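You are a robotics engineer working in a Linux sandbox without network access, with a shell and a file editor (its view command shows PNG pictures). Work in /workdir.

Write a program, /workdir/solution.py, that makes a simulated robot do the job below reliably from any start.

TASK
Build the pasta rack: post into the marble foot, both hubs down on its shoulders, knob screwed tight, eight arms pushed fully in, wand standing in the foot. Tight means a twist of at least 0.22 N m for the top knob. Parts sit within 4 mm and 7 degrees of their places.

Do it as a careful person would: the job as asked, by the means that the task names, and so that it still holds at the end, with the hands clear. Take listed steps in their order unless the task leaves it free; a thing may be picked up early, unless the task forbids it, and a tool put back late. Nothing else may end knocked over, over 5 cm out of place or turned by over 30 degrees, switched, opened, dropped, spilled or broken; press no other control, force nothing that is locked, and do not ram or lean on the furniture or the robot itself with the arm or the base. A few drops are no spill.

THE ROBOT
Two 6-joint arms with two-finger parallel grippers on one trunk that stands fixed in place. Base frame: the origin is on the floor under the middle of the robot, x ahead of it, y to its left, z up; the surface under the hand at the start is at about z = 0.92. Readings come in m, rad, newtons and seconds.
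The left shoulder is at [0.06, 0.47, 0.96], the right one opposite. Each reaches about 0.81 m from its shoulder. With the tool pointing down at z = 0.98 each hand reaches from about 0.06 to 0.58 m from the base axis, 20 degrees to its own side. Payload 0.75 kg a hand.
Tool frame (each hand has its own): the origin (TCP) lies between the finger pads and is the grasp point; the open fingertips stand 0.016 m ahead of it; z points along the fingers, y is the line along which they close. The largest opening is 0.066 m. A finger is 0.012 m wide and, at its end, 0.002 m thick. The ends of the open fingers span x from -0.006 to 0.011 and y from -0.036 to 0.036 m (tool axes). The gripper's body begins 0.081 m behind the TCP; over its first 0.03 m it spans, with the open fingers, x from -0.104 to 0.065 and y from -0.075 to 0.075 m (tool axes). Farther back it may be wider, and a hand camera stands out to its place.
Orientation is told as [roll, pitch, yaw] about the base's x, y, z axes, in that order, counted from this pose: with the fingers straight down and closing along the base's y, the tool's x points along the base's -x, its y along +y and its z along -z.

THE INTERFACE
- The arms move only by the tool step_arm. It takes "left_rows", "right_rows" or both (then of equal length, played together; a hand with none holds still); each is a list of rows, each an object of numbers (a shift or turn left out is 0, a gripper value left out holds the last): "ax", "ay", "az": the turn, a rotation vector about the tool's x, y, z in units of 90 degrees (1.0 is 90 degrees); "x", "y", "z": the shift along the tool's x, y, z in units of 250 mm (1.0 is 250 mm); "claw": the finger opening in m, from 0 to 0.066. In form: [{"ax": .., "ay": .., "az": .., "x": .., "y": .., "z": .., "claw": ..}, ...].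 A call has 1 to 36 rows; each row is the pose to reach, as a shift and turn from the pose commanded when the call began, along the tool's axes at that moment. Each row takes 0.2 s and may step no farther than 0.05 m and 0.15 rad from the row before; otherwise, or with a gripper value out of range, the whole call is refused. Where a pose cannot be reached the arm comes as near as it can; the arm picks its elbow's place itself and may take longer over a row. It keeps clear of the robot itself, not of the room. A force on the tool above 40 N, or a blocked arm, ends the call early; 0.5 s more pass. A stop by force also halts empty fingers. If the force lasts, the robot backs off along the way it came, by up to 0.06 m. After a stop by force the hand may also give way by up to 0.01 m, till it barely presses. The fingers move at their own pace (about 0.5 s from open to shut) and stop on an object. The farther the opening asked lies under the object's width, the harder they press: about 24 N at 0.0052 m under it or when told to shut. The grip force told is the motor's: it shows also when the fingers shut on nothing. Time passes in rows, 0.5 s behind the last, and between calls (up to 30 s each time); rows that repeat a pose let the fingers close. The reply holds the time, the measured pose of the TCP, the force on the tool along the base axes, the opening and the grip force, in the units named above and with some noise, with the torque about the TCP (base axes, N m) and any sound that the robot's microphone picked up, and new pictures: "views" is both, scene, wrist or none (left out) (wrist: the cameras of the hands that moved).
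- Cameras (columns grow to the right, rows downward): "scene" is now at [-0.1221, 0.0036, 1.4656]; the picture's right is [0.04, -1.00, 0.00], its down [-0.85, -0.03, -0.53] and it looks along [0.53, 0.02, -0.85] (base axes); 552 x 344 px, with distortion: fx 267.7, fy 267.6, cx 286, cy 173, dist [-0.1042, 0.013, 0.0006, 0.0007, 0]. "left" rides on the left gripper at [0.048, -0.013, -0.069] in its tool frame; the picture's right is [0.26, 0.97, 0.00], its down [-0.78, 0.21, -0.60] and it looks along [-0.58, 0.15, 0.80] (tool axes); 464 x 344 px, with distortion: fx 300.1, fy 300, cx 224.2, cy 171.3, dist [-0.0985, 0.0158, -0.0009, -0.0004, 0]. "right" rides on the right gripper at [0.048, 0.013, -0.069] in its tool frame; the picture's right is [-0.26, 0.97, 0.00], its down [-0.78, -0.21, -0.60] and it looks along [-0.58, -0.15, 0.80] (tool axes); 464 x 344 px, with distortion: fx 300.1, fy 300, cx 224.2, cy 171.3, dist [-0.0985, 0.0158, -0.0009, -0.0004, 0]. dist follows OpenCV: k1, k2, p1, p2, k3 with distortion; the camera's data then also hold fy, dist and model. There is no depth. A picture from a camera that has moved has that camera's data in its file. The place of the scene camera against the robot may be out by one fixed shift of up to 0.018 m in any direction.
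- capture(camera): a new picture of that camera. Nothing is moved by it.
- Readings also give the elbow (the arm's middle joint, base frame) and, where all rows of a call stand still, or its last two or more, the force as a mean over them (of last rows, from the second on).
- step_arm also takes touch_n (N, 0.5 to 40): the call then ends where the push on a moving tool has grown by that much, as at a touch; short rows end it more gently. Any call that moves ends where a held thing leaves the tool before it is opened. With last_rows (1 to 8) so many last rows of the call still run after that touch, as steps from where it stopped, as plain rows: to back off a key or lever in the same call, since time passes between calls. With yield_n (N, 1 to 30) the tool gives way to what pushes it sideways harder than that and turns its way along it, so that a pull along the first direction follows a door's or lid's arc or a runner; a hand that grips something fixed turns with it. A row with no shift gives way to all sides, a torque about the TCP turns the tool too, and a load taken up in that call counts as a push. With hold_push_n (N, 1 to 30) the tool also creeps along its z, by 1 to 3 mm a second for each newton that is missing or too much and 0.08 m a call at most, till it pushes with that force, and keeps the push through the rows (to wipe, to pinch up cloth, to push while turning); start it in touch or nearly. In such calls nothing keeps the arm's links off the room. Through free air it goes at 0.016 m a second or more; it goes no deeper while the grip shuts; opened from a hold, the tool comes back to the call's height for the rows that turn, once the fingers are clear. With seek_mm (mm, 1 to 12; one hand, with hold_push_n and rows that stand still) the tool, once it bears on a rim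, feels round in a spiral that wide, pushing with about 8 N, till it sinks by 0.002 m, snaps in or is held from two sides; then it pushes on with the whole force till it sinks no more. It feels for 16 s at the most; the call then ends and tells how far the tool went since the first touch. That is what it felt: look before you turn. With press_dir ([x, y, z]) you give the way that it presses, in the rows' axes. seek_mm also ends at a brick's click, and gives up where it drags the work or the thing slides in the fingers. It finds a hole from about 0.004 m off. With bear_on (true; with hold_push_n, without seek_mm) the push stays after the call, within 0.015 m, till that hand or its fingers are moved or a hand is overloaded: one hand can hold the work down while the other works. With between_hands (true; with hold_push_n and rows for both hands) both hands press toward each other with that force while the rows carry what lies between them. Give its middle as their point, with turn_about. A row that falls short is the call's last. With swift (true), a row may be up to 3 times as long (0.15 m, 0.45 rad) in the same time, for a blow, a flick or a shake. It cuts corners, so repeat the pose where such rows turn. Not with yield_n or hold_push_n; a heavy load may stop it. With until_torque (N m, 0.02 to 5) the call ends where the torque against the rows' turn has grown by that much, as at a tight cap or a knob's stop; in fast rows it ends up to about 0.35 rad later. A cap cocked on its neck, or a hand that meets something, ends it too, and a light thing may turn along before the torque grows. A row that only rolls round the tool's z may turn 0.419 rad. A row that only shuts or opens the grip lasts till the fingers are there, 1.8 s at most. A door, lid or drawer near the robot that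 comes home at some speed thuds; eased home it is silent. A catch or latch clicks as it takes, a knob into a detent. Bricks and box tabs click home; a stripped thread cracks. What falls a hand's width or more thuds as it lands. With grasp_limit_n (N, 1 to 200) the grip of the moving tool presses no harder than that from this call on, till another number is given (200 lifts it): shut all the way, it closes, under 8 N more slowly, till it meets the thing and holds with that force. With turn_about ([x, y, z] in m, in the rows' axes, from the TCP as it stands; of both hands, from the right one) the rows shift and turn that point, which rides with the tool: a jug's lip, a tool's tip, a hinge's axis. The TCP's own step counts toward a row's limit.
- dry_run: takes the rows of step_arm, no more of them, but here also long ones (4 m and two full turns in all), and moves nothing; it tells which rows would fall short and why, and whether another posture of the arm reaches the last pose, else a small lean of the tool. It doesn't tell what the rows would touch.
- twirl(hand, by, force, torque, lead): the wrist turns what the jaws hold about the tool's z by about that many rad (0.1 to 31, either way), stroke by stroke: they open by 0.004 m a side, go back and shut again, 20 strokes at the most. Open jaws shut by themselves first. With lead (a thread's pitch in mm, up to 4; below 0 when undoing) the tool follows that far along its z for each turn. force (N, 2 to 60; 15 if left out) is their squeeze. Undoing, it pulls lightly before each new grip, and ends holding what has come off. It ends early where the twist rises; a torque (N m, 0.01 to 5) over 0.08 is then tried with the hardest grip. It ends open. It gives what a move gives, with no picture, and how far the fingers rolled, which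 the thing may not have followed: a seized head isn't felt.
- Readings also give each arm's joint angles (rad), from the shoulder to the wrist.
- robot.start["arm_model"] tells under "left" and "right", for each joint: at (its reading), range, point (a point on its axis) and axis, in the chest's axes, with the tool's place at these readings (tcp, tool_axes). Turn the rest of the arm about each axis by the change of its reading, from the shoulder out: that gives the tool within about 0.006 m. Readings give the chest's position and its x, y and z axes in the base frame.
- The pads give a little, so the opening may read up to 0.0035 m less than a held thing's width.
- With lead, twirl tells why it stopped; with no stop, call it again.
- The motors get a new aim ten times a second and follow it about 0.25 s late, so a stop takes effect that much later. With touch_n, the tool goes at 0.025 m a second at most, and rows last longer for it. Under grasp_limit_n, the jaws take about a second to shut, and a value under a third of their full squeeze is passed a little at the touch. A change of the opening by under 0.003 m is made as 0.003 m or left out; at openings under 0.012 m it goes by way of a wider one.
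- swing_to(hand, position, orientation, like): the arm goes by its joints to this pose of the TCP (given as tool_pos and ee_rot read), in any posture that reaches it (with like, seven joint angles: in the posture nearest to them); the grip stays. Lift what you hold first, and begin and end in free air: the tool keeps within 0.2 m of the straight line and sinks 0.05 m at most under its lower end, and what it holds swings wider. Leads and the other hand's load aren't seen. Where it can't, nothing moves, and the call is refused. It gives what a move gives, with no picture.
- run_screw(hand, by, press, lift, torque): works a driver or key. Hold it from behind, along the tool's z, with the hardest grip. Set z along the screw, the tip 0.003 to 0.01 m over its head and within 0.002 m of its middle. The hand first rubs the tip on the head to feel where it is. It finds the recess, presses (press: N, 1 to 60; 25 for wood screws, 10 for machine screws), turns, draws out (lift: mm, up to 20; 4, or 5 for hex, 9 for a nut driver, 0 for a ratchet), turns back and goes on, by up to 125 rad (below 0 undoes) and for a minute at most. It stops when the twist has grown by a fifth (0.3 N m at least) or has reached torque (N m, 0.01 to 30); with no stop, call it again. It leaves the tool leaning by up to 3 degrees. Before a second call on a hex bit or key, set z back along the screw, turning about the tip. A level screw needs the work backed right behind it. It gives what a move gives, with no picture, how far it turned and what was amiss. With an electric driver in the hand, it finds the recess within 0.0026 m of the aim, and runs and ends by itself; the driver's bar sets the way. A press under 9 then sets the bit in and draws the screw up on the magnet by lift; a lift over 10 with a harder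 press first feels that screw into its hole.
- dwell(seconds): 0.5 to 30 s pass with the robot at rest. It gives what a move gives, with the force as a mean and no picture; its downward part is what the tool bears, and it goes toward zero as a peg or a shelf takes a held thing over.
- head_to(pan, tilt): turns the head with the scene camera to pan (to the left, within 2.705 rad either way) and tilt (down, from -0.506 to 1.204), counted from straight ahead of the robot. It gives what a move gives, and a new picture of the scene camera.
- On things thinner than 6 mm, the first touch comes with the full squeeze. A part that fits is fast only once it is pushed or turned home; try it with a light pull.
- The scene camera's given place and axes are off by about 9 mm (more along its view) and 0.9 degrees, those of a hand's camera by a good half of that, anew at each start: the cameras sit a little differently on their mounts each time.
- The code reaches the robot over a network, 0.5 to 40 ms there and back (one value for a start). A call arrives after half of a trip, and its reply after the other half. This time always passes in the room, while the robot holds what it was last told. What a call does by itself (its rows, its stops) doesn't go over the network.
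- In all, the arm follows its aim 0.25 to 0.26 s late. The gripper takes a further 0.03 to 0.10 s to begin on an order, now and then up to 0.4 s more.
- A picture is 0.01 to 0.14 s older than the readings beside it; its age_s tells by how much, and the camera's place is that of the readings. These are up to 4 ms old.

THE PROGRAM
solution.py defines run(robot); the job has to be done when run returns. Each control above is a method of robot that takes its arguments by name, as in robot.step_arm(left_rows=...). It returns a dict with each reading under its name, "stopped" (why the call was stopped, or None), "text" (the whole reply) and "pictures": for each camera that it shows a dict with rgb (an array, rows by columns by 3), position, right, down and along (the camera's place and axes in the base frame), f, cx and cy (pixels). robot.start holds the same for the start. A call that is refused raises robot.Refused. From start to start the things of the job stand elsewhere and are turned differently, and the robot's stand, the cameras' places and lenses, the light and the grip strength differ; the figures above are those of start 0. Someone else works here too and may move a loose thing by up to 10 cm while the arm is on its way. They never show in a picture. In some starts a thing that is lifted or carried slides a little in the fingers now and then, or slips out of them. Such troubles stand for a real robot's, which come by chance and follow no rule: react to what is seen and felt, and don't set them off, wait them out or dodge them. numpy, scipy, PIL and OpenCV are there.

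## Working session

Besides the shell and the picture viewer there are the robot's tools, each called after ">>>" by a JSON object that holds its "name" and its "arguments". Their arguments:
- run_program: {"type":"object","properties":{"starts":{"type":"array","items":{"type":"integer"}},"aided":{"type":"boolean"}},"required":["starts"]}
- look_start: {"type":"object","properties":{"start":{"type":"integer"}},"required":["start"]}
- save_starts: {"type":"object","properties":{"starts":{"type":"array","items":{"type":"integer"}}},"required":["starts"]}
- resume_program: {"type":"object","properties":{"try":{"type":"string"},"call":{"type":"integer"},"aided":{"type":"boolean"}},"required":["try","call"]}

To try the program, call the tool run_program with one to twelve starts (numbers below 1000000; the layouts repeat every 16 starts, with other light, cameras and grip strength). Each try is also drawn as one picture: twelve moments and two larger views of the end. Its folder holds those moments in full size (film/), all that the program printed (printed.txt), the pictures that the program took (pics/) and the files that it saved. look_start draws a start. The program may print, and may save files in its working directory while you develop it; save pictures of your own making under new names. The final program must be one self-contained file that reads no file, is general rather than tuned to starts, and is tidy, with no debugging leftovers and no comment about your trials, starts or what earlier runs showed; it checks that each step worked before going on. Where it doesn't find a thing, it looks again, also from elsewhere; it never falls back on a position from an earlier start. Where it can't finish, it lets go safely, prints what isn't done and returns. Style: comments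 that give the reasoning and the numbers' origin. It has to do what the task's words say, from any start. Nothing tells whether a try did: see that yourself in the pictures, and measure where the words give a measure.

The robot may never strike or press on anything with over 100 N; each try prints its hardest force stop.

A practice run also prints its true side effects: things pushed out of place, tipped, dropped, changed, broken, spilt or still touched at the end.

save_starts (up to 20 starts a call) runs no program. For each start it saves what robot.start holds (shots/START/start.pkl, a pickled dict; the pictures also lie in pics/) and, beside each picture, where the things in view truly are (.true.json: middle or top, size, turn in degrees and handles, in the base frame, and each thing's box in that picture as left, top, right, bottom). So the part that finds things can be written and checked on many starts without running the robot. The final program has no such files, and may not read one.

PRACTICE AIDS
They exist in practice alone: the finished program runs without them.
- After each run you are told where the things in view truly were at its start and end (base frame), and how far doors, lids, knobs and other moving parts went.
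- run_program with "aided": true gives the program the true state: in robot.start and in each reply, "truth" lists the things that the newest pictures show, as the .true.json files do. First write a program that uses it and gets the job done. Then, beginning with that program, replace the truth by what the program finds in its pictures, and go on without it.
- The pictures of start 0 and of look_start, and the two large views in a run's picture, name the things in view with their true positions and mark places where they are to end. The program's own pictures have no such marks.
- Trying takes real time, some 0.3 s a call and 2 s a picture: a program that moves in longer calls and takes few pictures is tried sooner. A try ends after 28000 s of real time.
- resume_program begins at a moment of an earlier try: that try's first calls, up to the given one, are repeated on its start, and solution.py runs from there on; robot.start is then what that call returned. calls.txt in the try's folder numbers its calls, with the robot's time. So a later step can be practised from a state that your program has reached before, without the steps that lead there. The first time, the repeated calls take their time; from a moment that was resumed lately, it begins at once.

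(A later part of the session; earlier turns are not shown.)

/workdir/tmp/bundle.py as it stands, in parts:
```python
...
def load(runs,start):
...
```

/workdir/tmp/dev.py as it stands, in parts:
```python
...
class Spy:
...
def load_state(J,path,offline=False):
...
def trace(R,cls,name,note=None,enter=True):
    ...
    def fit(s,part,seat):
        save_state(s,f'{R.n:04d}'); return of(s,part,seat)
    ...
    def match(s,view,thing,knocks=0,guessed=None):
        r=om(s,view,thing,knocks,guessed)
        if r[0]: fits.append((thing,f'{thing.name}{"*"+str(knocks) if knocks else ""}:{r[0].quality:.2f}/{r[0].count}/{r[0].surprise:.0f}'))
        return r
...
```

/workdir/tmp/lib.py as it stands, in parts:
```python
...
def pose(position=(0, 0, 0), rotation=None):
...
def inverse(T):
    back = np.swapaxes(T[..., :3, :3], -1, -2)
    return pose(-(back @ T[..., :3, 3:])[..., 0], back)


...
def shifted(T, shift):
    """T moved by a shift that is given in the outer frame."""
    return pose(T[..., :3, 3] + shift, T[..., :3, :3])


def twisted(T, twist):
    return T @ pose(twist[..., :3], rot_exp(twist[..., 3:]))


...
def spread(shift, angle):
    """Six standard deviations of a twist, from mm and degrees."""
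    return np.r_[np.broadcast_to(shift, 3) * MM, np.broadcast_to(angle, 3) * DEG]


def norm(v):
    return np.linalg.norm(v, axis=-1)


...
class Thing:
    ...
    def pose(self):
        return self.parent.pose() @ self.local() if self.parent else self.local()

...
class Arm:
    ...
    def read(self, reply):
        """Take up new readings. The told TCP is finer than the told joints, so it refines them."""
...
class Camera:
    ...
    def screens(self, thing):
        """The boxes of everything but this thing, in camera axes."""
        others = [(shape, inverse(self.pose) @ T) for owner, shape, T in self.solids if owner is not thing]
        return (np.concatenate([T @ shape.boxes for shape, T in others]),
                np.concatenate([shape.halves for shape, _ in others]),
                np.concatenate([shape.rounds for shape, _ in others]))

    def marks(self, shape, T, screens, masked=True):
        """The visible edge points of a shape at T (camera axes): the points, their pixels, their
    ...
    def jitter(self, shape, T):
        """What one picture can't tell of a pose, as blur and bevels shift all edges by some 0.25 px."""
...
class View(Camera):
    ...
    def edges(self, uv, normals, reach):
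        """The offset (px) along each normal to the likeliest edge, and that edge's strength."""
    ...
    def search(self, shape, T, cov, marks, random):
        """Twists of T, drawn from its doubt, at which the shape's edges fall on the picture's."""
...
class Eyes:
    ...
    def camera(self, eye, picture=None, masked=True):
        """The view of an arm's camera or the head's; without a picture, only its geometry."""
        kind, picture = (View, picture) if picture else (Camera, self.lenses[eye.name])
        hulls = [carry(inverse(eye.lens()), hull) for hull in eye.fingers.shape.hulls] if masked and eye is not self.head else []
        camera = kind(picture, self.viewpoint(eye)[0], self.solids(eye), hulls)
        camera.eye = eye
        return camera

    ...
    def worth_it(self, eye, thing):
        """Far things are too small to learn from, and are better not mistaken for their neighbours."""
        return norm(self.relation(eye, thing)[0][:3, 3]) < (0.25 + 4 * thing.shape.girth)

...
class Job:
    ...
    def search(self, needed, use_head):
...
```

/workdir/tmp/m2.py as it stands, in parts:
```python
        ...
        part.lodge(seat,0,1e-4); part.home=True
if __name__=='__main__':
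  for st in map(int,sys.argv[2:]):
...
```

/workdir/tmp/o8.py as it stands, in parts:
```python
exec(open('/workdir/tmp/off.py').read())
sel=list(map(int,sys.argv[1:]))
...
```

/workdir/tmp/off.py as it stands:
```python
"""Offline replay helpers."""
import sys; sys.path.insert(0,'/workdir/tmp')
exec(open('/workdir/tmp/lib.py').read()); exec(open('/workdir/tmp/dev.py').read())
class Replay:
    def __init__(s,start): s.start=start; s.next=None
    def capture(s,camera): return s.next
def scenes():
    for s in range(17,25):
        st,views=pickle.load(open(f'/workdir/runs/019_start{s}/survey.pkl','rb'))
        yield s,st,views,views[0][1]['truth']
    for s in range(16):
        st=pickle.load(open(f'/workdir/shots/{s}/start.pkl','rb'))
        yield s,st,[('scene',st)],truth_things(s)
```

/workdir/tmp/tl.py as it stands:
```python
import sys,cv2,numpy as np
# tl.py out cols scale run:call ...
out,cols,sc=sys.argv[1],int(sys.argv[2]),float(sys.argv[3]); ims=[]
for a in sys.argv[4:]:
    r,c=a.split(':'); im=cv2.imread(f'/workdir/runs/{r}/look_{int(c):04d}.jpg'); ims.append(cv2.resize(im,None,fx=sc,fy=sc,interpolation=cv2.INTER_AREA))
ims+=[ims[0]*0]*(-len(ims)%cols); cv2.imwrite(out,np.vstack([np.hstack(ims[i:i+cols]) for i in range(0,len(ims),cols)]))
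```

```bash
cd /workdir; df -h . | tail -1; du -sh runs; cat > tmp/v1.py <<'E'
exec(open('/workdir/tmp/off.py').read())
import glob
from PIL import Image
def pics_of(run):
    calls=[l.split() for l in open(run+'/calls.txt')]
    ns=[int(c[0]) for c in calls if c[-1] in('capture','head_to')]
    fs=sorted(f for f in glob.glob(run+'/pics/*.png') if '/000_' not in f); fs.sort(key=lambda f:int(os.path.basename(f).split('_')[0]))
    assert len(ns)==len(fs),(len(ns),len(fs))
    return dict(zip(ns,fs))
def picture(f):
    p=json.load(open(f[:-4]+'.json')); p['rgb']=np.array(Image.open(f).convert('RGB')); return p
def cases(run):
    P=pics_of(run); st0=pickle.load(open('/workdir/shots/0/start.pkl','rb'))
    for sp in sorted(glob.glob(run+'/state_*.pkl')):
        n=int(sp[-8:-4])
        if n not in P or 'scene' in P[n]: continue
        R=Replay(st0); R.n=0; J=Job(R); load_state(J,sp,True)
        eye=J.arms['right' in P[n]]
        yield n,J,eye,picture(P[n])
if __name__=='__main__':
  for s in range(1,13):
    run=f'/workdir/runs/022_start{s}'; out={}
    for n,J,eye,pic in cases(run):
        E=J.eyes
        for gam in (1,1.6,2.2):
            v=E.camera(eye,pic)
            lin=255*(pic['rgb']/255.)**gam
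            v.image=cv2.GaussianBlur(lin.astype(np.float32),(0,0),0.6)
            for th in J.kit.parts:
                if not th.known or not len(th.shape.points) or not E.worth_it(eye,th): continue
                T=inverse(v.pose)@th.pose(); _,uv,nn,mv=v.marks(th.shape,T,v.screens(th))
                if len(uv)<12: continue
                off,g=v.edges(uv,nn,2.5)
                gr=cv2.GaussianBlur(pic['rgb'].astype(np.float32),(0,0),0.6).mean(2)
                a,b=[cv2.remap(gr,(uv+k*3*nn)[None].astype(np.float32),None,cv2.INTER_LINEAR)[0] for k in(-1,1)]
                ok=(abs(a-b)>40)&(abs(off)<2.2)
                out.setdefault((eye.name,gam),[]).extend((off*np.sign(a-b))[ok])
    print(s,' '.join(f'{k[0][0]}{k[1]}:{np.median(v):+.2f}±{1.48*np.median(abs(v-np.median(v))):.2f}' for k,v in sorted(out.items())))
E
python3 tmp/v1.py
```

```text
/dev/vda        252G  3.3G   78G   4% /
1.6G	runs
1 l1:+0.04±0.25 l1.6:-0.05±0.27 l2.2:-0.12±0.28 r1:+0.05±0.38 r1.6:-0.09±0.39 r2.2:-0.20±0.39
2 l1:+0.08±0.39 l1.6:-0.01±0.39 l2.2:-0.09±0.40 r1:+0.16±0.45 r1.6:-0.03±0.44 r2.2:-0.19±0.45
3 l1:+0.21±0.41 l1.6:-0.02±0.41 l2.2:-0.20±0.43 r1:+0.10±0.32 r1.6:-0.03±0.35 r2.2:-0.13±0.37
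4 l1:+0.14±0.37 l1.6:+0.01±0.36 l2.2:-0.07±0.37 r1:+0.13±0.36 r1.6:-0.02±0.40 r2.2:-0.16±0.45
5 l1:+0.12±0.30 l1.6:+0.00±0.28 l2.2:-0.09±0.30 r1:+0.03±0.37 r1.6:-0.05±0.39 r2.2:-0.15±0.39
6 l1:+0.05±0.31 l1.6:-0.04±0.30 l2.2:-0.11±0.32 r1:-0.01±0.26 r1.6:-0.11±0.27 r2.2:-0.19±0.31
7 l1:+0.03±0.31 l1.6:-0.02±0.31 l2.2:-0.06±0.32 r1:+0.09±0.34 r1.6:-0.00±0.36 r2.2:-0.10±0.36
8 l1:+0.04±0.35 l1.6:-0.04±0.35 l2.2:-0.11±0.37 r1:+0.08±0.27 r1.6:-0.07±0.28 r2.2:-0.19±0.30
9 l1:+0.23±0.36 l1.6:+0.03±0.37 l2.2:-0.12±0.39 r1:-0.05±0.35 r1.6:-0.13±0.37 r2.2:-0.19±0.38
10 l1:-0.09±0.61 l1.6:-0.19±0.62 l2.2:-0.27±0.61 r1:+0.10±0.24 r1.6:-0.05±0.22 r2.2:-0.17±0.26
11 l1:+0.10±0.34 l1.6:-0.01±0.36 l2.2:-0.11±0.38 r1:+0.19±0.37 r1.6:+0.02±0.31 r2.2:-0.11±0.31
12 l1:+0.05±0.27 l1.6:-0.04±0.27 l2.2:-0.11±0.30 r1:+0.04±0.43 r1.6:-0.07±0.42 r2.2:-0.16±0.40
```

```bash
cd /workdir; cat > tmp/v2.py <<'E'
exec(open('/workdir/tmp/v1.py').read().split("if __name__")[0])
rng=np.random.default_rng(0); rows=[]
def feats(v,th,T,cov,scr):
    f=v.fit(th.shape,T,cov,scr,rng)
    if f is None: return None
    _,uv,nn,mv=v.marks(th.shape,twisted(T,f.twist),scr)
    if len(uv)<10: return None
    off,g=v.edges(uv,nn,2)
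    at=uv+off[:,None]*nn; t=nn[:,::-1]*[1,-1]
    S=lambda p: cv2.remap(v.image,p[None].astype(np.float32),None,cv2.INTER_CUBIC,borderMode=cv2.BORDER_REPLICATE)[0]
    tang=norm(S(at+t)-S(at-t))/2
    step=norm(S(at+3*nn)-S(at-3*nn))
    return dict(q=f.quality,off=off,g=g,tang=tang,step=step)
for s in range(1,13):
    run=f'/workdir/runs/022_start{s}'
    for n,J,eye,pic in cases(run):
        if s in(2,9,12) and n>(1150 if s==2 else 800 if s==9 else 690): continue
        E=J.eyes
        for gam in(1,1.5):
            p=dict(pic); 
            v=E.camera(eye,pic); v.image=cv2.GaussianBlur((170*(pic['rgb']/170.)**gam/gam).astype(np.float32),(0,0),0.6)
            for th in J.kit.parts:
                if not th.known or not len(th.shape.points) or not E.worth_it(eye,th): continue
                T=inverse(v.pose)@th.pose(); scr=v.screens(th)
                cov=np.diag(spread(0.6,0.3)**2)+v.jitter(th.shape,T)
                for neg in(0,1,1):
                    a=rng.uniform(0,7); T2=shifted(T,np.array([np.cos(a),np.sin(a),0])*rng.uniform(.02,.05)*neg)
                    f=feats(v,th,T2,cov,scr)
                    if f: rows.append(dict(f,s=s,n=n,eye=eye.name,gam=gam,neg=neg,name=th.name.split()[0] if 'hub' not in th.name else 'hub'))
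pickle.dump(rows,open('/workdir/tmp/v2.pkl','wb'))
E
time python3 tmp/v2.py; cat > tmp/v3.py <<'E'
import pickle,numpy as np
rows=pickle.load(open('/workdir/tmp/v2.pkl','rb'))
defs={'cur':lambda r:np.exp(-(r['off']/.8)**2)*r['g']**2/(r['g']**2+16),
 'tol1.1':lambda r:np.exp(-(r['off']/1.1)**2)*r['g']**2/(r['g']**2+16),
 'tol1.1g3':lambda r:np.exp(-(r['off']/1.1)**2)*r['g']**2/(r['g']**2+9),
 'tol1.1dir':lambda r:np.exp(-(r['off']/1.1)**2)*r['g']**2/(r['g']**2+9+(3*r['tang'])**2),
 'tol1.3dir':lambda r:np.exp(-(r['off']/1.3)**2)*r['g']**2/(r['g']**2+9+(3*r['tang'])**2),
 'tol1.1dir2':lambda r:np.exp(-(r['off']/1.1)**2)*r['g']**2/(r['g']**2+9+(2*r['tang'])**2),
 'tol1.1dir5':lambda r:np.exp(-(r['off']/1.1)**2)*r['g']**2/(r['g']**2+9+(5*r['tang'])**2),}
for gam in(1,1.5):
  for k,f in defs.items():
    line=f'{gam} {k:11s}'
    for name in('rod','hub','post','foot','knob'):
        P=np.array([f(r).mean() for r in rows if r['gam']==gam and r['name']==name and not r['neg'] and len(r['off'])>=18]); N=np.array([f(r).mean() for r in rows if r['gam']==gam and r['name']==name and r['neg'] and len(r['off'])>=18])
        th=np.percentile(N,97); line+=f' | {name} {len(P)} P{np.median(P):.2f}/{np.percentile(P,10):.2f} N{np.median(N):.2f}/{th:.2f} miss{(P<th).mean()*100:.0f}%'
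    print(line)
E
python3 tmp/v3.py
```

```text
1 cur         | rod 133 P0.87/0.68 N0.33/0.60 miss4% | hub 186 P0.80/0.70 N0.29/0.43 miss0% | post 40 P0.79/0.70 N0.32/0.53 miss0% | foot 46 P0.91/0.83 N0.22/0.34 miss0% | knob 51 P0.76/0.61 N0.28/0.45 miss4%
1 tol1.1      | rod 133 P0.91/0.76 N0.39/0.67 miss5% | hub 186 P0.86/0.78 N0.35/0.50 miss0% | post 40 P0.85/0.76 N0.37/0.58 miss0% | foot 46 P0.95/0.88 N0.27/0.40 miss0% | knob 51 P0.83/0.68 N0.34/0.53 miss4%
1 tol1.1g3    | rod 133 P0.92/0.77 N0.43/0.69 miss5% | hub 186 P0.87/0.79 N0.39/0.54 miss0% | post 40 P0.86/0.78 N0.42/0.62 miss0% | foot 46 P0.95/0.88 N0.32/0.47 miss0% | knob 51 P0.83/0.72 N0.38/0.55 miss4%
1 tol1.1dir   | rod 133 P0.78/0.61 N0.19/0.52 miss5% | hub 186 P0.74/0.62 N0.16/0.31 miss0% | post 40 P0.72/0.61 N0.22/0.40 miss0% | foot 46 P0.90/0.81 N0.14/0.30 miss0% | knob 51 P0.66/0.53 N0.15/0.29 miss4%
1 tol1.3dir   | rod 133 P0.79/0.63 N0.21/0.55 miss5% | hub 186 P0.76/0.63 N0.17/0.33 miss0% | post 40 P0.75/0.63 N0.23/0.42 miss0% | foot 46 P0.91/0.83 N0.16/0.33 miss0% | knob 51 P0.68/0.55 N0.17/0.30 miss4%
1 tol1.1dir2  | rod 133 P0.83/0.67 N0.24/0.56 miss5% | hub 186 P0.78/0.68 N0.20/0.35 miss0% | post 40 P0.77/0.67 N0.26/0.44 miss0% | foot 46 P0.92/0.84 N0.18/0.33 miss0% | knob 51 P0.72/0.59 N0.20/0.33 miss4%
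1 tol1.1dir5  | rod 133 P0.69/0.50 N0.13/0.46 miss6% | hub 186 P0.66/0.52 N0.11/0.24 miss0% | post 40 P0.65/0.52 N0.17/0.34 miss0% | foot 46 P0.85/0.75 N0.10/0.25 miss0% | knob 51 P0.57/0.43 N0.11/0.23 miss4%
1.5 cur         | rod 134 P0.89/0.71 N0.33/0.59 miss4% | hub 186 P0.77/0.68 N0.26/0.42 miss0% | post 40 P0.80/0.69 N0.35/0.52 miss0% | foot 46 P0.92/0.83 N0.22/0.39 miss0% | knob 51 P0.72/0.54 N0.24/0.42 miss4%
1.5 tol1.1      | rod 134 P0.91/0.78 N0.38/0.64 miss4% | hub 186 P0.83/0.75 N0.31/0.49 miss1% | post 40 P0.84/0.76 N0.39/0.58 miss0% | foot 46 P0.95/0.87 N0.27/0.44 miss0% | knob 51 P0.79/0.61 N0.29/0.49 miss4%
1.5 tol1.1g3    | rod 134 P0.92/0.79 N0.42/0.67 miss4% | hub 186 P0.84/0.77 N0.36/0.55 miss1% | post 40 P0.85/0.77 N0.44/0.60 miss0% | foot 46 P0.95/0.88 N0.33/0.48 miss0% | knob 51 P0.81/0.66 N0.34/0.53 miss4%
1.5 tol1.1dir   | rod 134 P0.78/0.62 N0.19/0.45 miss4% | hub 186 P0.72/0.60 N0.15/0.31 miss0% | post 40 P0.72/0.62 N0.25/0.44 miss0% | foot 46 P0.90/0.81 N0.15/0.31 miss0% | knob 51 P0.65/0.49 N0.13/0.29 miss4%
1.5 tol1.3dir   | rod 134 P0.80/0.64 N0.21/0.47 miss4% | hub 186 P0.75/0.62 N0.16/0.33 miss0% | post 40 P0.74/0.63 N0.26/0.46 miss0% | foot 46 P0.91/0.82 N0.17/0.32 miss0% | knob 51 P0.67/0.50 N0.14/0.30 miss4%
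1.5 tol1.1dir2  | rod 134 P0.83/0.67 N0.24/0.48 miss4% | hub 186 P0.77/0.66 N0.19/0.37 miss0% | post 40 P0.77/0.68 N0.29/0.48 miss0% | foot 46 P0.92/0.83 N0.19/0.34 miss0% | knob 51 P0.71/0.55 N0.17/0.33 miss4%
1.5 tol1.1dir5  | rod 134 P0.71/0.53 N0.13/0.40 miss4% | hub 186 P0.65/0.50 N0.10/0.25 miss0% | post 40 P0.65/0.53 N0.20/0.39 miss0% | foot 46 P0.85/0.75 N0.11/0.27 miss0% | knob 51 P0.57/0.39 N0.09/0.23 miss4%
real	1m48.106s
user	1m46.636s
sys	0m1.301s
```

```bash
cd /workdir; grep -n "look" runs/022_start12/trace.txt | awk '$2>600 && $2<690' | cut -c1-100; python3 tmp/tl.py tmp/a.png 2 1.2 022_start12:655 022_start12:671 022_start12:689 022_start12:$(grep "look" runs/022_start12/trace.txt | awk '$1>635 && $1<650 {print $1}' | head -1)
```

```text
269: 638  1142s   55c         look left [knob post] [0 3] -> [knob] 
271: 640  1146s   56c         look left [knob post] [0 3] -> [knob post] 
273: 642  1148s   57c         look left [knob post] [0 3] -> [knob post] 
279: 646  1155s   58c       look right [rod 1] [0 3 9] -> [rod 1] 
283: 653  1171s   58c       look right [rod 1] [0 3 9] -> [] 
285: 655  1176s   59c       look left [rod 1] [0 3 9] -> [rod 1] 
290: 671  1204s   60c       look right [rod 1 dark hub] [0 3] -> [rod 1 dark hub] 
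297: 687  1223s   60c       look right [rod 1 dark hub] [0 3] -> [rod 1 dark hub] 
299: 689  1226s   61c       look right [rod 1 dark hub] [0 3] -> [rod 1 dark hub] 
```

View /workdir/tmp/a.png

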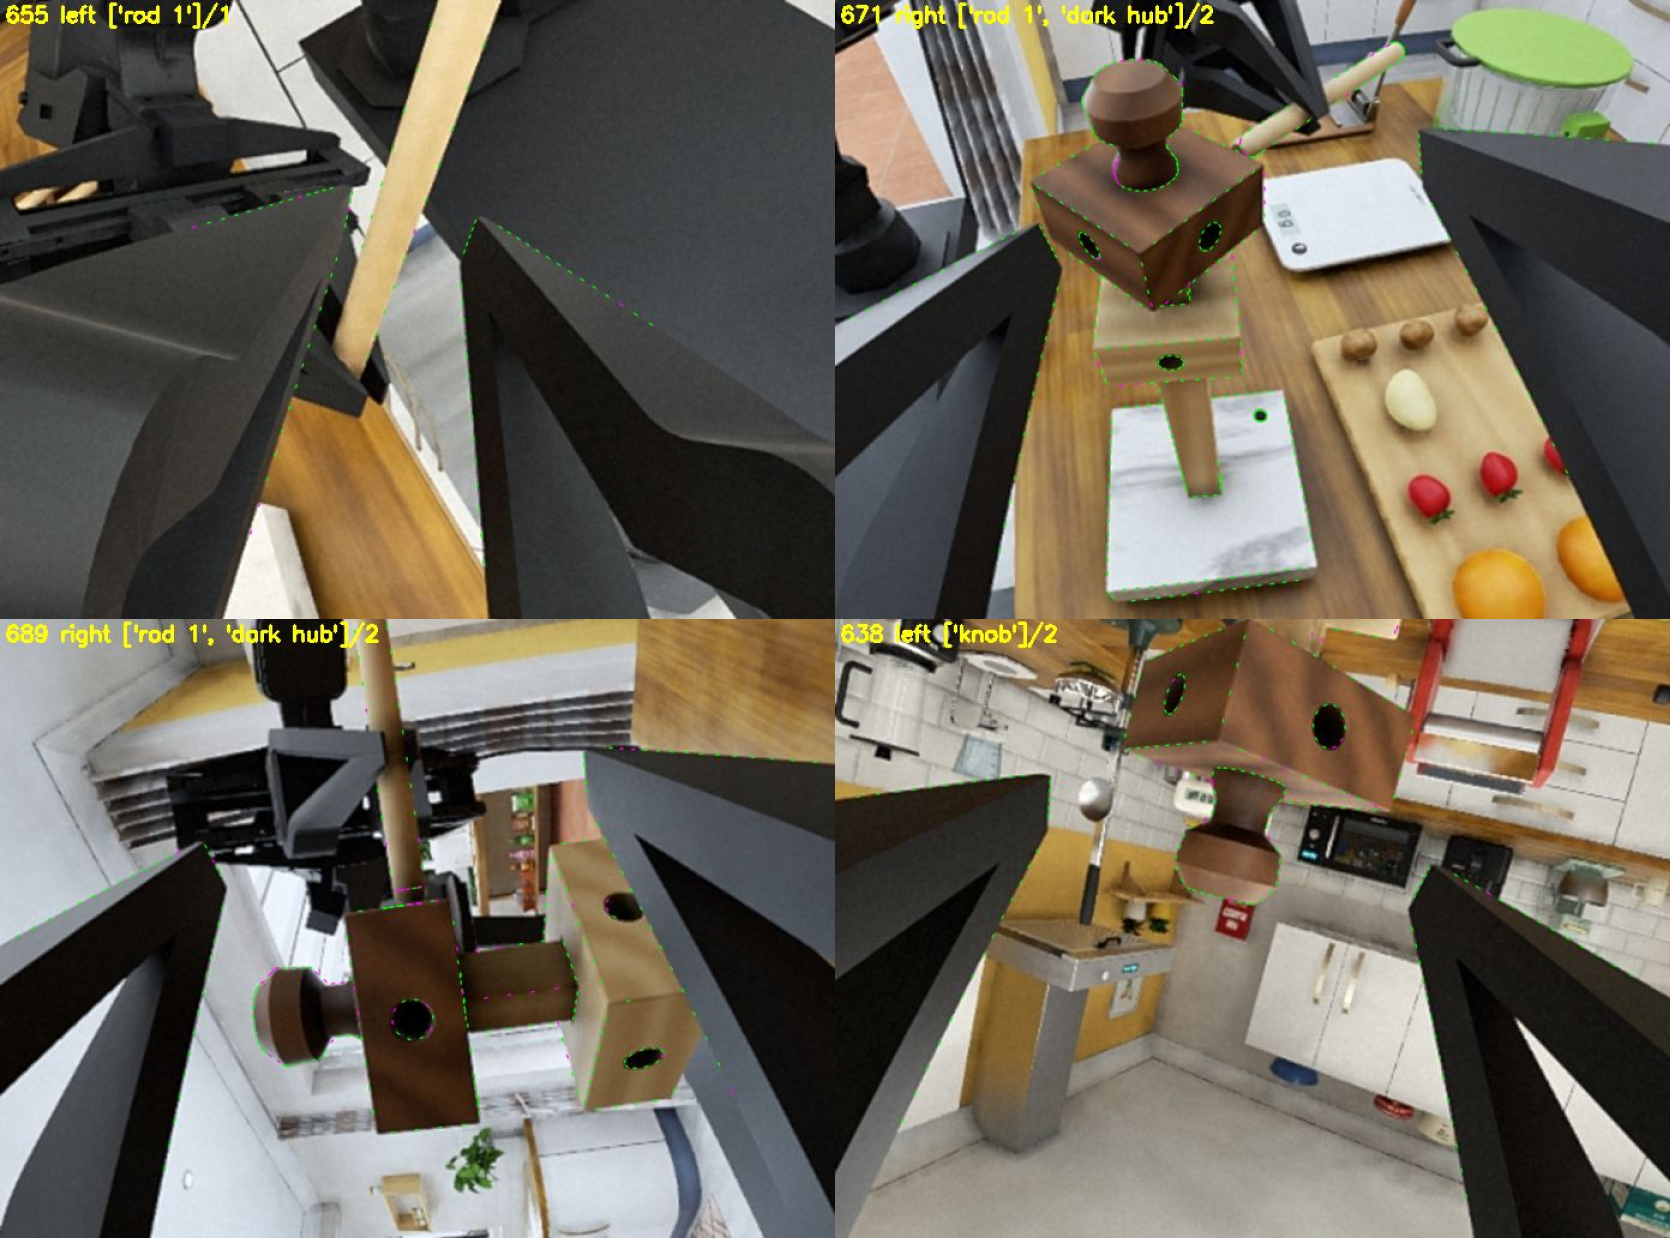

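```bash
cd /workdir; cat > tmp/st.py <<'E'
import sys,re,glob,collections
tag=sys.argv[1]
for f in sorted(glob.glob(f'runs/{tag}_start*/trace.txt'),key=lambda f:int(re.search(r'start(\d+)',f)[1])):
    L=open(f).read().splitlines(); cur=None; out=[]; n=0; ent=0
    for l in L:
        m=re.match(r'\s*\d+\s+\d+s\s+\d+c fit (\S+( hub| \d)?) @',l)
        if m: cur=m[1]
        if re.search(r'c\s+enter \d',l): n=0
        if re.search(r'creep \S+ 2.5m',l): n+=1
        if re.search(r'c\s+enter (->|!!)',l):
            ent+=1
            if n>1: out.append(f'{cur}x{n}')
    T='\n'.join(L)
    print(re.search(r'start(\d+)',f)[1],'enters',ent,'retries',out,'looks',len(re.findall(r' look ',T)),'k3',len(re.findall(r'\*3:',T)),'k9',len(re.findall(r'\*9:',T)),'handovers',len(re.findall(r'c\s+hand_over \w',T)),'takes',len(re.findall(r'c\s+take \w',T)), L[-1][:18])
E
python3 tmp/st.py 022; grep -h "check rod" runs/022_start{1,3,4,5}/trace.txt | sed 's/.*check//' | awk '{printf "%s; ", $0} END {print ""}' | sed 's/ -> None//g; s/  */ /g' | cut -c1-1500
```

```text
1 enters 17 retries ['rod 8x2'] looks 177 k3 10 k9 0 handovers 5 takes 14 1279  2134s  141c 
2 enters 16 retries [] looks 174 k3 16 k9 7 handovers 5 takes 15 1191  2153s  143c 
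3 enters 16 retries ['rod 2x3'] looks 174 k3 13 k9 0 handovers 5 takes 15 1375  2327s  156c 
4 enters 16 retries [] looks 156 k3 14 k9 1 handovers 5 takes 14 1053  1919s  129c 
5 enters 16 retries ['rod 4x2'] looks 162 k3 2 k9 0 handovers 4 takes 14 1087  1956s  124c 
6 enters 16 retries ['knobx2'] looks 161 k3 6 k9 0 handovers 5 takes 14 1173  1998s  133c 
7 enters 16 retries ['postx2'] looks 162 k3 9 k9 1 handovers 5 takes 13 1084  2047s  133c 
8 enters 16 retries [] looks 159 k3 5 k9 0 handovers 5 takes 14 1244  2147s  127c 
9 enters 10 retries ['pale hubx2', 'rod 1x3'] looks 154 k3 18 k9 9 handovers 4 takes 10  929  1699s  150c 
10 enters 4 retries ['postx3'] looks 44 k3 0 k9 0 handovers 2 takes 10 
11 enters 16 retries ['rod 6x2'] looks 171 k3 17 k9 2 handovers 4 takes 14 1263  2083s  128c 
12 enters 12 retries [] looks 124 k3 5 k9 3 handovers 3 takes 7  843  1532s  104c 
 rod 1 right [ 2.3 0.5 0.3 -0.4 2.2 0. ]; rod 2 right [ 3.2 -1. 0.6 1. 3.5 0. ]; rod 3 left [ 3.2 0.8 1.9 -0.7 3.3 0. ]; rod 4 left [ 2.9 0.8 0.3 -0.9 3. 0. ]; rod 5 left [ 1.8 -0.1 0.6 -0.1 2.1 -0. ]; rod 6 left [ 2.7 -1. 0.4 0.7 2.6 -0. ]; rod 7 left [ 2.8 -0.1 0.7 0.1 2.7 -0. ]; rod 8 left [ 2.6 -2.5 -0.4 2.6 2.8 -0. ]; rod 4 right -0.0m [ 3. 3.6 0.8 -3.1 3. 0. ]; rod 1 right [ 3.3 -0.2 -0.6 0.4 3.1 0. ]; rod 2 left [ 3.5 -0.3 0.3 -0. 3.1 0. ]; rod 3 left [ 3.2 -0.8 0.4 0.7 3.7 0. ]; rod 4 left [ 1.7 0.6 -0.9 -0.5 2. -0. ]; rod 5 left [ 1.3 0.3 0.4 -0.6 1.6 0. ]; rod 6 left [ 1.9 0.2 1.3 -0.3 1.9 -0. ]; rod 7 left [ 2.2 -0.8 0.2 0.4 2. 0. ]; rod 8 right [ 2.2 0.5 0.5 -0.5 2.4 0. ]; rod 1 right [ 2. 0.2 -0.3 0. 2.3 -0. ]; rod 2 left [ 2.2 -0.4 0. 0.2 2.1 0. ]; rod 3 left [ 2.8 0.6 0.2 -0.4 3. 0. ]; rod 4 left [ 1.3 3.1 -0.2 -3.3 1.5 -0. ]; rod 5 left [ 3.1 -1.6 0.8 1.6 3.1 -0. ]; rod 6 left [ 3.1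 -0.1 0. 0.1 3.3 -0. ]; rod 7 left [ 3.4 -1. 0.3 1. 3.1 -0. ]; rod 8 right [ 2.1 -1.3 -0.2 1.4 2.3 0. ]; rod 1 right [ 2.8 0.5 -0.4 -0.4 2.7 -0. ]; rod 2 right [ 3.5 1.2 0.5 -1.2 3.4 -0. ]; rod 3 left [ 3.2 -0.7 0.2 0.4 3.2 0. ]; rod 4 left [ 3.2 0.5 1.5 -0.3 3.1 0. ]; rod 5 left [ 3.5 0.6 0.2 -0.6 3.7 -0. ]; rod 6 left [ 3.3 -1.1 2.5 1.1 3.3 -0. ]; rod 7 left [ 3.4 -2.6 0.7 2.6 3.2 -0. ]; rod 8 left [ 3.6 1. 0.4 -0.9 3.6 0. ]; 
```

```bash
cd /workdir; grep -n "!!" runs/022_start10/trace.txt | cut -c1-140 | head -12; sed -n 186,215p runs/022_start9/trace.txt | cut -c1-200
```

```text
35:  47   127s   17c   fetch !! the left arm was stopped: stopped in row 5 (left hand): the held thing left the tool; the commanded pose is 
36:  47   127s   17c fit !! the left arm was stopped: stopped in row 5 (left hand): the held thing left the tool; the commanded pose is now 
179: 276   512s   60c     hand_over !! the left arm was stopped: stopped in row 1 (left hand): the held thing left the tool; the commanded p
180: 276   512s   60c   fetch !! the left arm was stopped: stopped in row 1 (left hand): the held thing left the tool; the commanded pose is
181: 276   512s   60c fit !! the left arm was stopped: stopped in row 1 (left hand): the held thing left the tool; the commanded pose is now
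190: 301   562s   65c       grasp !! the fingers shut to 66 mm, not on the dark hub
191: 301   562s   65c     take !! the fingers shut to 66 mm, not on the dark hub
192: 301   562s   65c   fetch !! the fingers shut to 66 mm, not on the dark hub
193: 301   562s   65c fit !! the fingers shut to 66 mm, not on the dark hub
196: 304   572s   71c     take !! no free way for the left arm
197: 304   572s   71c   fetch !! no free way for the left arm
198: 304   572s   71c fit !! no free way for the left arm
 251   444s   40c     creep 0 10.0m -> True err [ 0.4  0.   0.1  0.  -0.  -0. ] F[ 5. 11.  1.]
 253   446s   41c       look left [post dark hub] -> [post dark hub] 
 253   446s   41c            fingers:0.75/66/3 post:0.83/35/2 dark hub:0.73/88/1 | post off [ 8 -1  0] | dark hub off [ 8 -1  0]
 253   446s   41c     height_in_picture  -> -0.2m err [ 0.2 -0.3  0.2  0.3  0.4  0.1] F[1. 2. 6.]
 254   446s   41c   push_home -> None err [ 0.2 -0.1  0.   0.6  0.1  0.1] F[1. 3. 7.]
 258   452s   41c       look left [dark hub post] [0 3] -> [dark hub post] 
 258   452s   41c            fingers:0.79/66/1 dark hub:0.68/90/1 post:0.60/46/3 | dark hub off [ 7 -2  0] | post off [ 8 -1  0]
 258   452s   41c     watch left dark hub post [ 0.42 -0.    1.23] 0.7m -> [post dark hub] 0.56
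 258   452s   41c   check dark hub left -> None [ 0.4  0.   0.1  0.2 -0.7  0.3]
 258   452s   41c fit knob @post:-166
 258   452s   42c     take knob <left w32 g6 s2.9>
 262   461s   43c       look left [knob] [0 3 9] -> [knob] 
 262   461s   43c            fingers:0.89/66/1 knob:0.77/60/2 | knob off [11  1  0]
 267   468s   43c       grasp left knob <left w32 g6 s2.9> -> None w30.4 f33
 274   491s   47c     take knob <left w32 g14 s2.7>
 278   495s   48c       look left [knob] [0 3 9] -> [] 
 278   495s   48c            fingers:0.94/66/0 knob:0.39/38/4 knob*3:0.38/37/4 knob*9:0.38/38/1 | knob off [10 -9  2]
 278   495s   48c     take !! the knob is not where it was
 278   495s   48c   fetch !! the knob is not where it was
 278   495s   48c fit !! the knob is not where it was
 281   508s   49c find view:scene knob 0 -> True [0.39 0.22 0.94]
 281   508s   49c fit knob @post:-161
 281   508s   50c     take knob <left w32 g6 s3.2>
 286   520s   51c       look left [knob] [0 3 9] -> [] 
 286   520s   51c            fingers:0.89/66/0 knob:0.28/60/2 knob*3:0.28/61/1 knob*9:0.32/60/4 | knob off [-10  -9   4]
 286   520s   51c     take !! the knob is not where it was
 286   520s   51c   fetch !! the knob is not where it was
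 286   520s   51c fit !! the knob is not where it was
 292   542s   52c find view:left knob 0 -> False 
 292   542s   55c find view:left knob 12 -> True [0.41 0.23 0.93]
```

```bash
cd /workdir; sed -n 160,192p runs/022_start10/trace.txt | cut -c1-190; python3 - <<'E'
import json
for s,a,b,nm in((9,256,300,'top knob'),(10,255,305,'dark hub')):
  for l in open(f'/workdir/runs/022_start{s}/truth.jsonl'):
    n,ts=json.loads(l)
    if a<n<b: print(s,n,[t[1:] for t in ts if t[0]==nm])
E
grep -h "left the tool" runs/022_start*/trace.txt | grep -c REPLY; python3 tmp/tl.py tmp/a.png 3 0.8 022_start9:262 022_start9:278 022_start9:286
```

```text
 242   465s   57c   push_home 
 249   474s   57c     creep 0 10.0m -> True err [ 0.2 -0.2  0.3  0.1 -0.2 -0.1] F[ 1. -0.  3.]
 251   475s   58c       look left [post pale hub] -> [post pale hub] 
 251   475s   58c            fingers:0.97/62/0 post:0.68/37/1 pale hub:0.81/52/2 | post off [3 1 1] | pale hub off [3 1 1]
 251   475s   58c     height_in_picture  -> -0.0m err [ 0.4 -0.3  0.1  0.6 -0.3 -0.2] F[2. 1. 5.]
 252   476s   58c   push_home -> None err [ 0.1 -0.1  0.1  0.4 -0.4 -0.1] F[-9. -4. -3.]
 256   484s   58c       look left [pale hub post] [0 3] -> [pale hub post] 
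 256   484s   58c            fingers:0.97/62/0 pale hub:0.78/63/3 post:0.79/55/1 | pale hub off [4 1 0] | post off [3 1 1]
 256   484s   59c     watch left pale hub post [ 0.44 -0.03  1.16] 0.7m -> [post pale hub] 0.54
 256   484s   59c   check pale hub left -> None [ 0.1  0.3 -0.4 -0.4 -0.3  0. ]
 256   484s   59c fit dark hub @post:46
 256   484s   59c     take dark hub <left w64 g0 s2.8>
 261   496s   59c       look left [dark hub] [0 3 9] -> [dark hub] 
 261   496s   59c            fingers:0.98/62/0 dark hub:0.69/69/3 | dark hub off [2 1 0]
 263   497s   59c       look left [dark hub] [0 3 9] -> [dark hub] 
 263   497s   59c            fingers:0.98/62/0 dark hub:0.71/71/2 | dark hub off [2 1 0]
 274   509s   59c       grasp left dark hub <left w64 g0 s2.8> -> None w63.4 f33
 275   511s   60c     hand_over dark hub [ 1.11  0.28  1.35  0.42  0.6  -1.05] <right w30 g7 s2.5>
 276   512s   60c       REPLY clock: 512.3 | left_tool_pos: [0.409, 0.1671, 1.0103] | left_ee_rot: [0.014, -0.009, 0.527] | left_wrist_force: [3.3, -3.1, 2.4] | left_moment: [0.13, 0.12, 0.0
 276   512s   60c     hand_over !! the left arm was stopped: stopped in row 1 (left hand): the held thing left the tool; the commanded pose is now the measured one
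 276   512s   60c   fetch !! the left arm was stopped: stopped in row 1 (left hand): the held thing left the tool; the commanded pose is now the measured one
 276   512s   60c fit !! the left arm was stopped: stopped in row 1 (left hand): the held thing left the tool; the commanded pose is now the measured one
 285   536s   61c find view:left dark hub 0 -> False 
 285   536s   65c find view:left dark hub 12 -> True [0.45 0.16 0.95]
 285   536s   65c fit dark hub @post:51
 285   536s   65c     take dark hub <left w64 g15 s3.7>
 289   549s   65c       look left [dark hub] [0 3 9] -> [dark hub] 
 289   549s   65c            fingers:0.93/62/0 dark hub:0.77/62/6 | dark hub off [3 1 0]
 291   550s   65c       look left [dark hub] [0 3 9] -> [dark hub] 
 291   550s   65c            fingers:0.95/62/0 dark hub:0.76/58/4 | dark hub off [2 1 0]
 301   562s   65c       grasp !! the fingers shut to 66 mm, not on the dark hub
 301   562s   65c     take !! the fingers shut to 66 mm, not on the dark hub
 301   562s   65c   fetch !! the fingers shut to 66 mm, not on the dark hub
9 258 [[[0.401, 0.41, 0.939], 114.0, 0]]
9 260 [[[0.401, 0.41, 0.939], 114.0, 0]]
9 262 [[[0.401, 0.41, 0.939], 114.0, 0]]
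9 276 [[[0.404, 0.226, 0.935], -74.0, 73]]
9 278 [[[0.404, 0.226, 0.935], -74.0, 73]]
9 281 [[[0.404, 0.226, 0.935], -74.0, 73]]
9 284 [[[0.404, 0.226, 0.935], -74.0, 73]]
9 286 [[[0.404, 0.226, 0.935], -74.0, 73]]
9 292 [[[0.404, 0.226, 0.935], -74.0, 73]]
9 295 [[[0.404, 0.226, 0.935], -74.0, 73]]
9 297 [[[0.404, 0.226, 0.935], -74.0, 73]]
10 256 [[[0.422, 0.17, 0.935], 117.0, 0]]
10 259 [[[0.422, 0.17, 0.935], 117.0, 0]]
10 261 [[[0.422, 0.17, 0.935], 117.0, 0]]
10 263 [[[0.422, 0.17, 0.935], 117.0, 0]]
10 285 [[[0.45, 0.158, 0.952], 93.0, 90]]
10 287 [[[0.45, 0.158, 0.952], 93.0, 90]]
10 289 [[[0.45, 0.158, 0.952], 93.0, 90]]
10 291 [[[0.45, 0.158, 0.952], 93.0, 90]]
0
```

View /workdir/tmp/a.png

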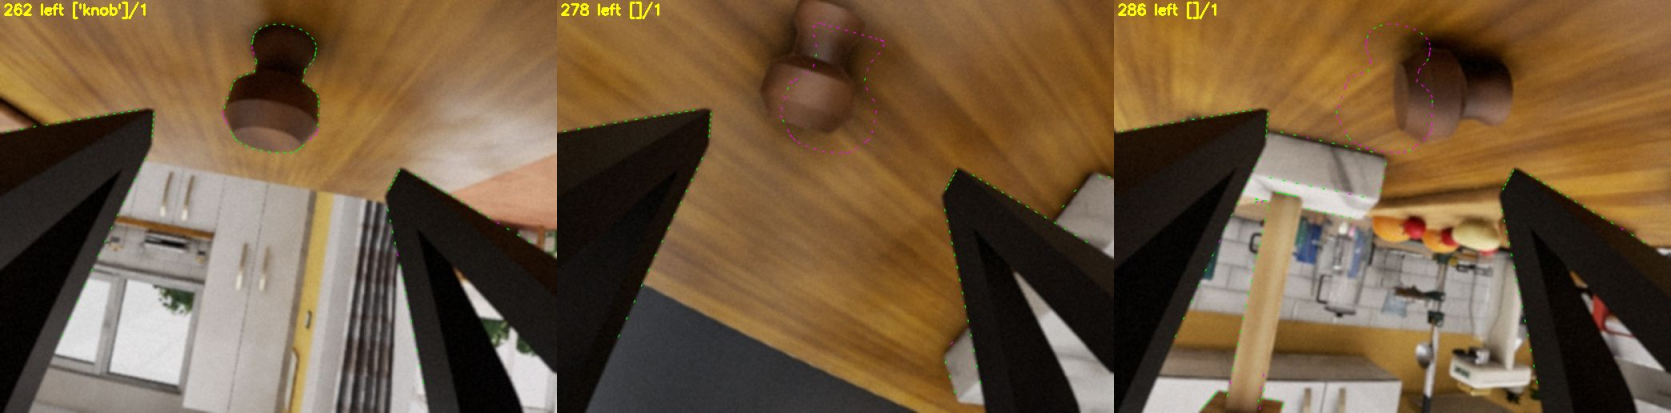

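```bash
cd /workdir; cat > tmp/fin.py <<'E'
import json,sys,glob,re,numpy as np
for f in sorted(glob.glob(f'/workdir/runs/{sys.argv[1]}_start*/truth.jsonl'),key=lambda f:int(re.search(r'start(\d+)',f)[1])):
    n,ts=json.loads(open(f).read().splitlines()[-1])
    hubs=[t for t in ts if 'hub' in t[0]]; out=[]
    for t in ts:
        if t[0]=='rack arm' and t[1][2]>1.1 and hubs:
            h=min(hubs,key=lambda h:abs(h[1][2]-t[1][2])); d=(np.array(t[1])-h[1])*1e3
            a=(np.degrees(np.arctan2(d[1],d[0]))-h[2]+45)%90-45
            out.append(f'{h[0][0]}{np.hypot(*d[:2]):.0f}/{np.radians(a)*82.5:+.1f}/{d[2]:.0f}/y{(t[2]-h[2]+45)%90-45:+.0f}')
    print(re.search(r'start(\d+)',f)[1],[h[3] for h in hubs],' '.join(sorted(out)))
E
python3 tmp/fin.py 022; python3 - <<'E'
import json
d=json.load(open('/workdir/shots/0/pics/000_scene.true.json')); print(d.keys()); print([t for t in d['things'] if t['name']=='rack arm'][0]); print({k:v for k,v in d.items() if k!='things'})
E
```

```text
1 [180, 0] d82/+1.2/-3/y+1 d83/-1.0/-3/y-2 d83/-2.3/-4/y-2 d83/-2.3/-4/y-2 p82/-2.8/-3/y-3 p83/+3.0/-3/y+3 p83/+3.0/-4/y+3 p83/-2.4/-3/y-2
2 [4, 4] 
3 [180, 180] d82/+1.4/-3/y+1 d83/+0.6/-3/y+1 d83/-0.8/-3/y-1 d83/-2.2/-2/y-2 p82/+1.3/-3/y+1 p82/-2.7/-3/y-2 p83/-0.8/-3/y+0 p83/-0.8/-3/y-1
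4 [180, 0] d82/-1.6/-3/y-2 d82/-1.6/-4/y-1 d83/+1.2/-3/y+1 d83/+4.0/-4/y+3 p82/-1.1/-3/y-1 p82/-2.1/-3/y-2 p83/+1.9/-4/y+1 p83/-3.1/-4/y-2
5 [0, 180] d83/+1.8/-4/y+1 d83/-0.4/-3/y+0 d83/-0.4/-4/y-1 d83/-2.3/-3/y-3 p82/-0.9/-3/y-1 p83/+0.9/-4/y+1 p83/+0.9/-4/y+2 p83/+2.3/-3/y+2
6 [180, 180] d82/+0.1/-3/y+0 d83/+0.9/-3/y+0 d83/+2.3/-3/y+2 d83/-2.7/-3/y-2 p82/-0.8/-4/y-1 p82/-1.8/-4/y-1 p83/+1.2/-3/y+1 p83/+2.2/-3/y+2
7 [0, 180] d82/-0.1/-2/y+0 d83/+0.4/-3/y+0 d83/+1.8/-3/y+1 d83/+2.7/-4/y+2 p83/-1.2/-3/y-1 p83/-1.2/-3/y-1 p83/-1.2/-3/y-1 p83/-1.2/-3/y-1
8 [180, 0] d82/-0.5/-3/y+0 d83/-0.0/-3/y+0 d84/+0.4/-3/y+0 d84/-1.8/-4/y-2 p82/+4.1/-3/y+4 p83/+1.9/-3/y+2 p83/-0.4/-3/y-1
9 [180, 0] d83/-0.7/-3/y-1 p121/-0.2/0/y+0 p83/-0.1/-3/y-1
10 [180, 90] 
11 [0, 0] d82/+2.3/-2/y+2 d82/-2.2/-3/y-2 d83/+1.8/-3/y+2 d83/+3.2/-3/y+3 p83/+2.3/-3/y+2 p83/+2.3/-3/y+2 p83/-0.8/-3/y-1
12 [0, 0] d123/-1.3/-2/y-3
dict_keys(['time_s', 'things'])
{'name': 'rack arm', 'centre': [0.354, -0.142, 0.941], 'size': [0.14, 0.011, 0.011], 'yaw': 12.0, 'tilt': 14, 'foot_top_z': [0.935, 0.948], 'box': [343, 101, 362, 144]}
{'time_s': 0.0}
```

```bash
cd /workdir; cat > tmp/ts.py <<'E'
import json,sys,numpy as np
for run in sys.argv[1:]:
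  S={}; print(run)
  for l in open(f'/workdir/runs/{run}/truth.jsonl'):
    n,ts=json.loads(l); hubs=[t for t in ts if 'hub' in t[0]]
    if len(hubs)<2: continue
    g=lambda nm:[t for t in ts if t[0]==nm]
    if g('rack post') and g('marble foot'): last=(g('rack post')[0][2:],g('marble foot')[0][2],[h[2] for h in hubs])
    for t in ts:
        if t[0]=='rack arm' and t[1][2]>1.1:
            h=min(hubs,key=lambda h:abs(h[1][2]-t[1][2])); d=(np.array(t[1])-h[1])*1e3
            if np.hypot(*d[:2])>86 or d[2]>-1.5: continue
            A=np.degrees(np.arctan2(d[1],d[0])); k=(h[0][0],int(round((A-h[2])/90))%4)
            S.setdefault(k,[]).append((n,int((t[2]-h[2]+45)%90-45)))
  for k,v in S.items(): print(k,' '.join(f'{n}:{y:+d}' for i,(n,y) in enumerate(v) if i==0 or y!=v[i-1][1]))
  print(last)
E
python3 tmp/ts.py 022_start1 022_start4; grep "c fit rod\|c fit wand" runs/022_start1/trace.txt | awk '{printf "%s ", $1}'
```

```text
022_start1
('p', 1) 718:+0 774:+1 790:+4 846:+3 851:+4 910:+3
('d', 2) 790:-2
('d', 3) 851:+1
('p', 0) 915:+2 946:+3 1153:+2 1166:+3
('p', 2) 956:+0 1057:-1 1110:-2 1125:-3
('d', 1) 1009:-1 1057:-2
('d', 0) 1062:+0 1093:-1 1125:-2 1153:-1 1163:-2 1166:-1 1179:-2
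('p', 3) 1189:-2
([156.0, 0], 66.0, [-24.0, -158.0])
022_start4
('d', 3) 600:+0 698:+1 708:+2 750:+1 755:+2 813:+1 858:+2 967:+1
('p', 1) 654:+0 710:-1 755:-2 903:-1 967:-2
('p', 2) 708:-1 746:+1
('d', 2) 755:+3 813:+2 858:+3
('d', 0) 813:-2 858:-1
('p', 0) 863:-1
('p', 3) 908:-2
('d', 1) 972:-2
([97.0, 0], 97.0, [-83.0, 142.0])
635 722 794 855 920 960 1013 1066 1123 1193 
```

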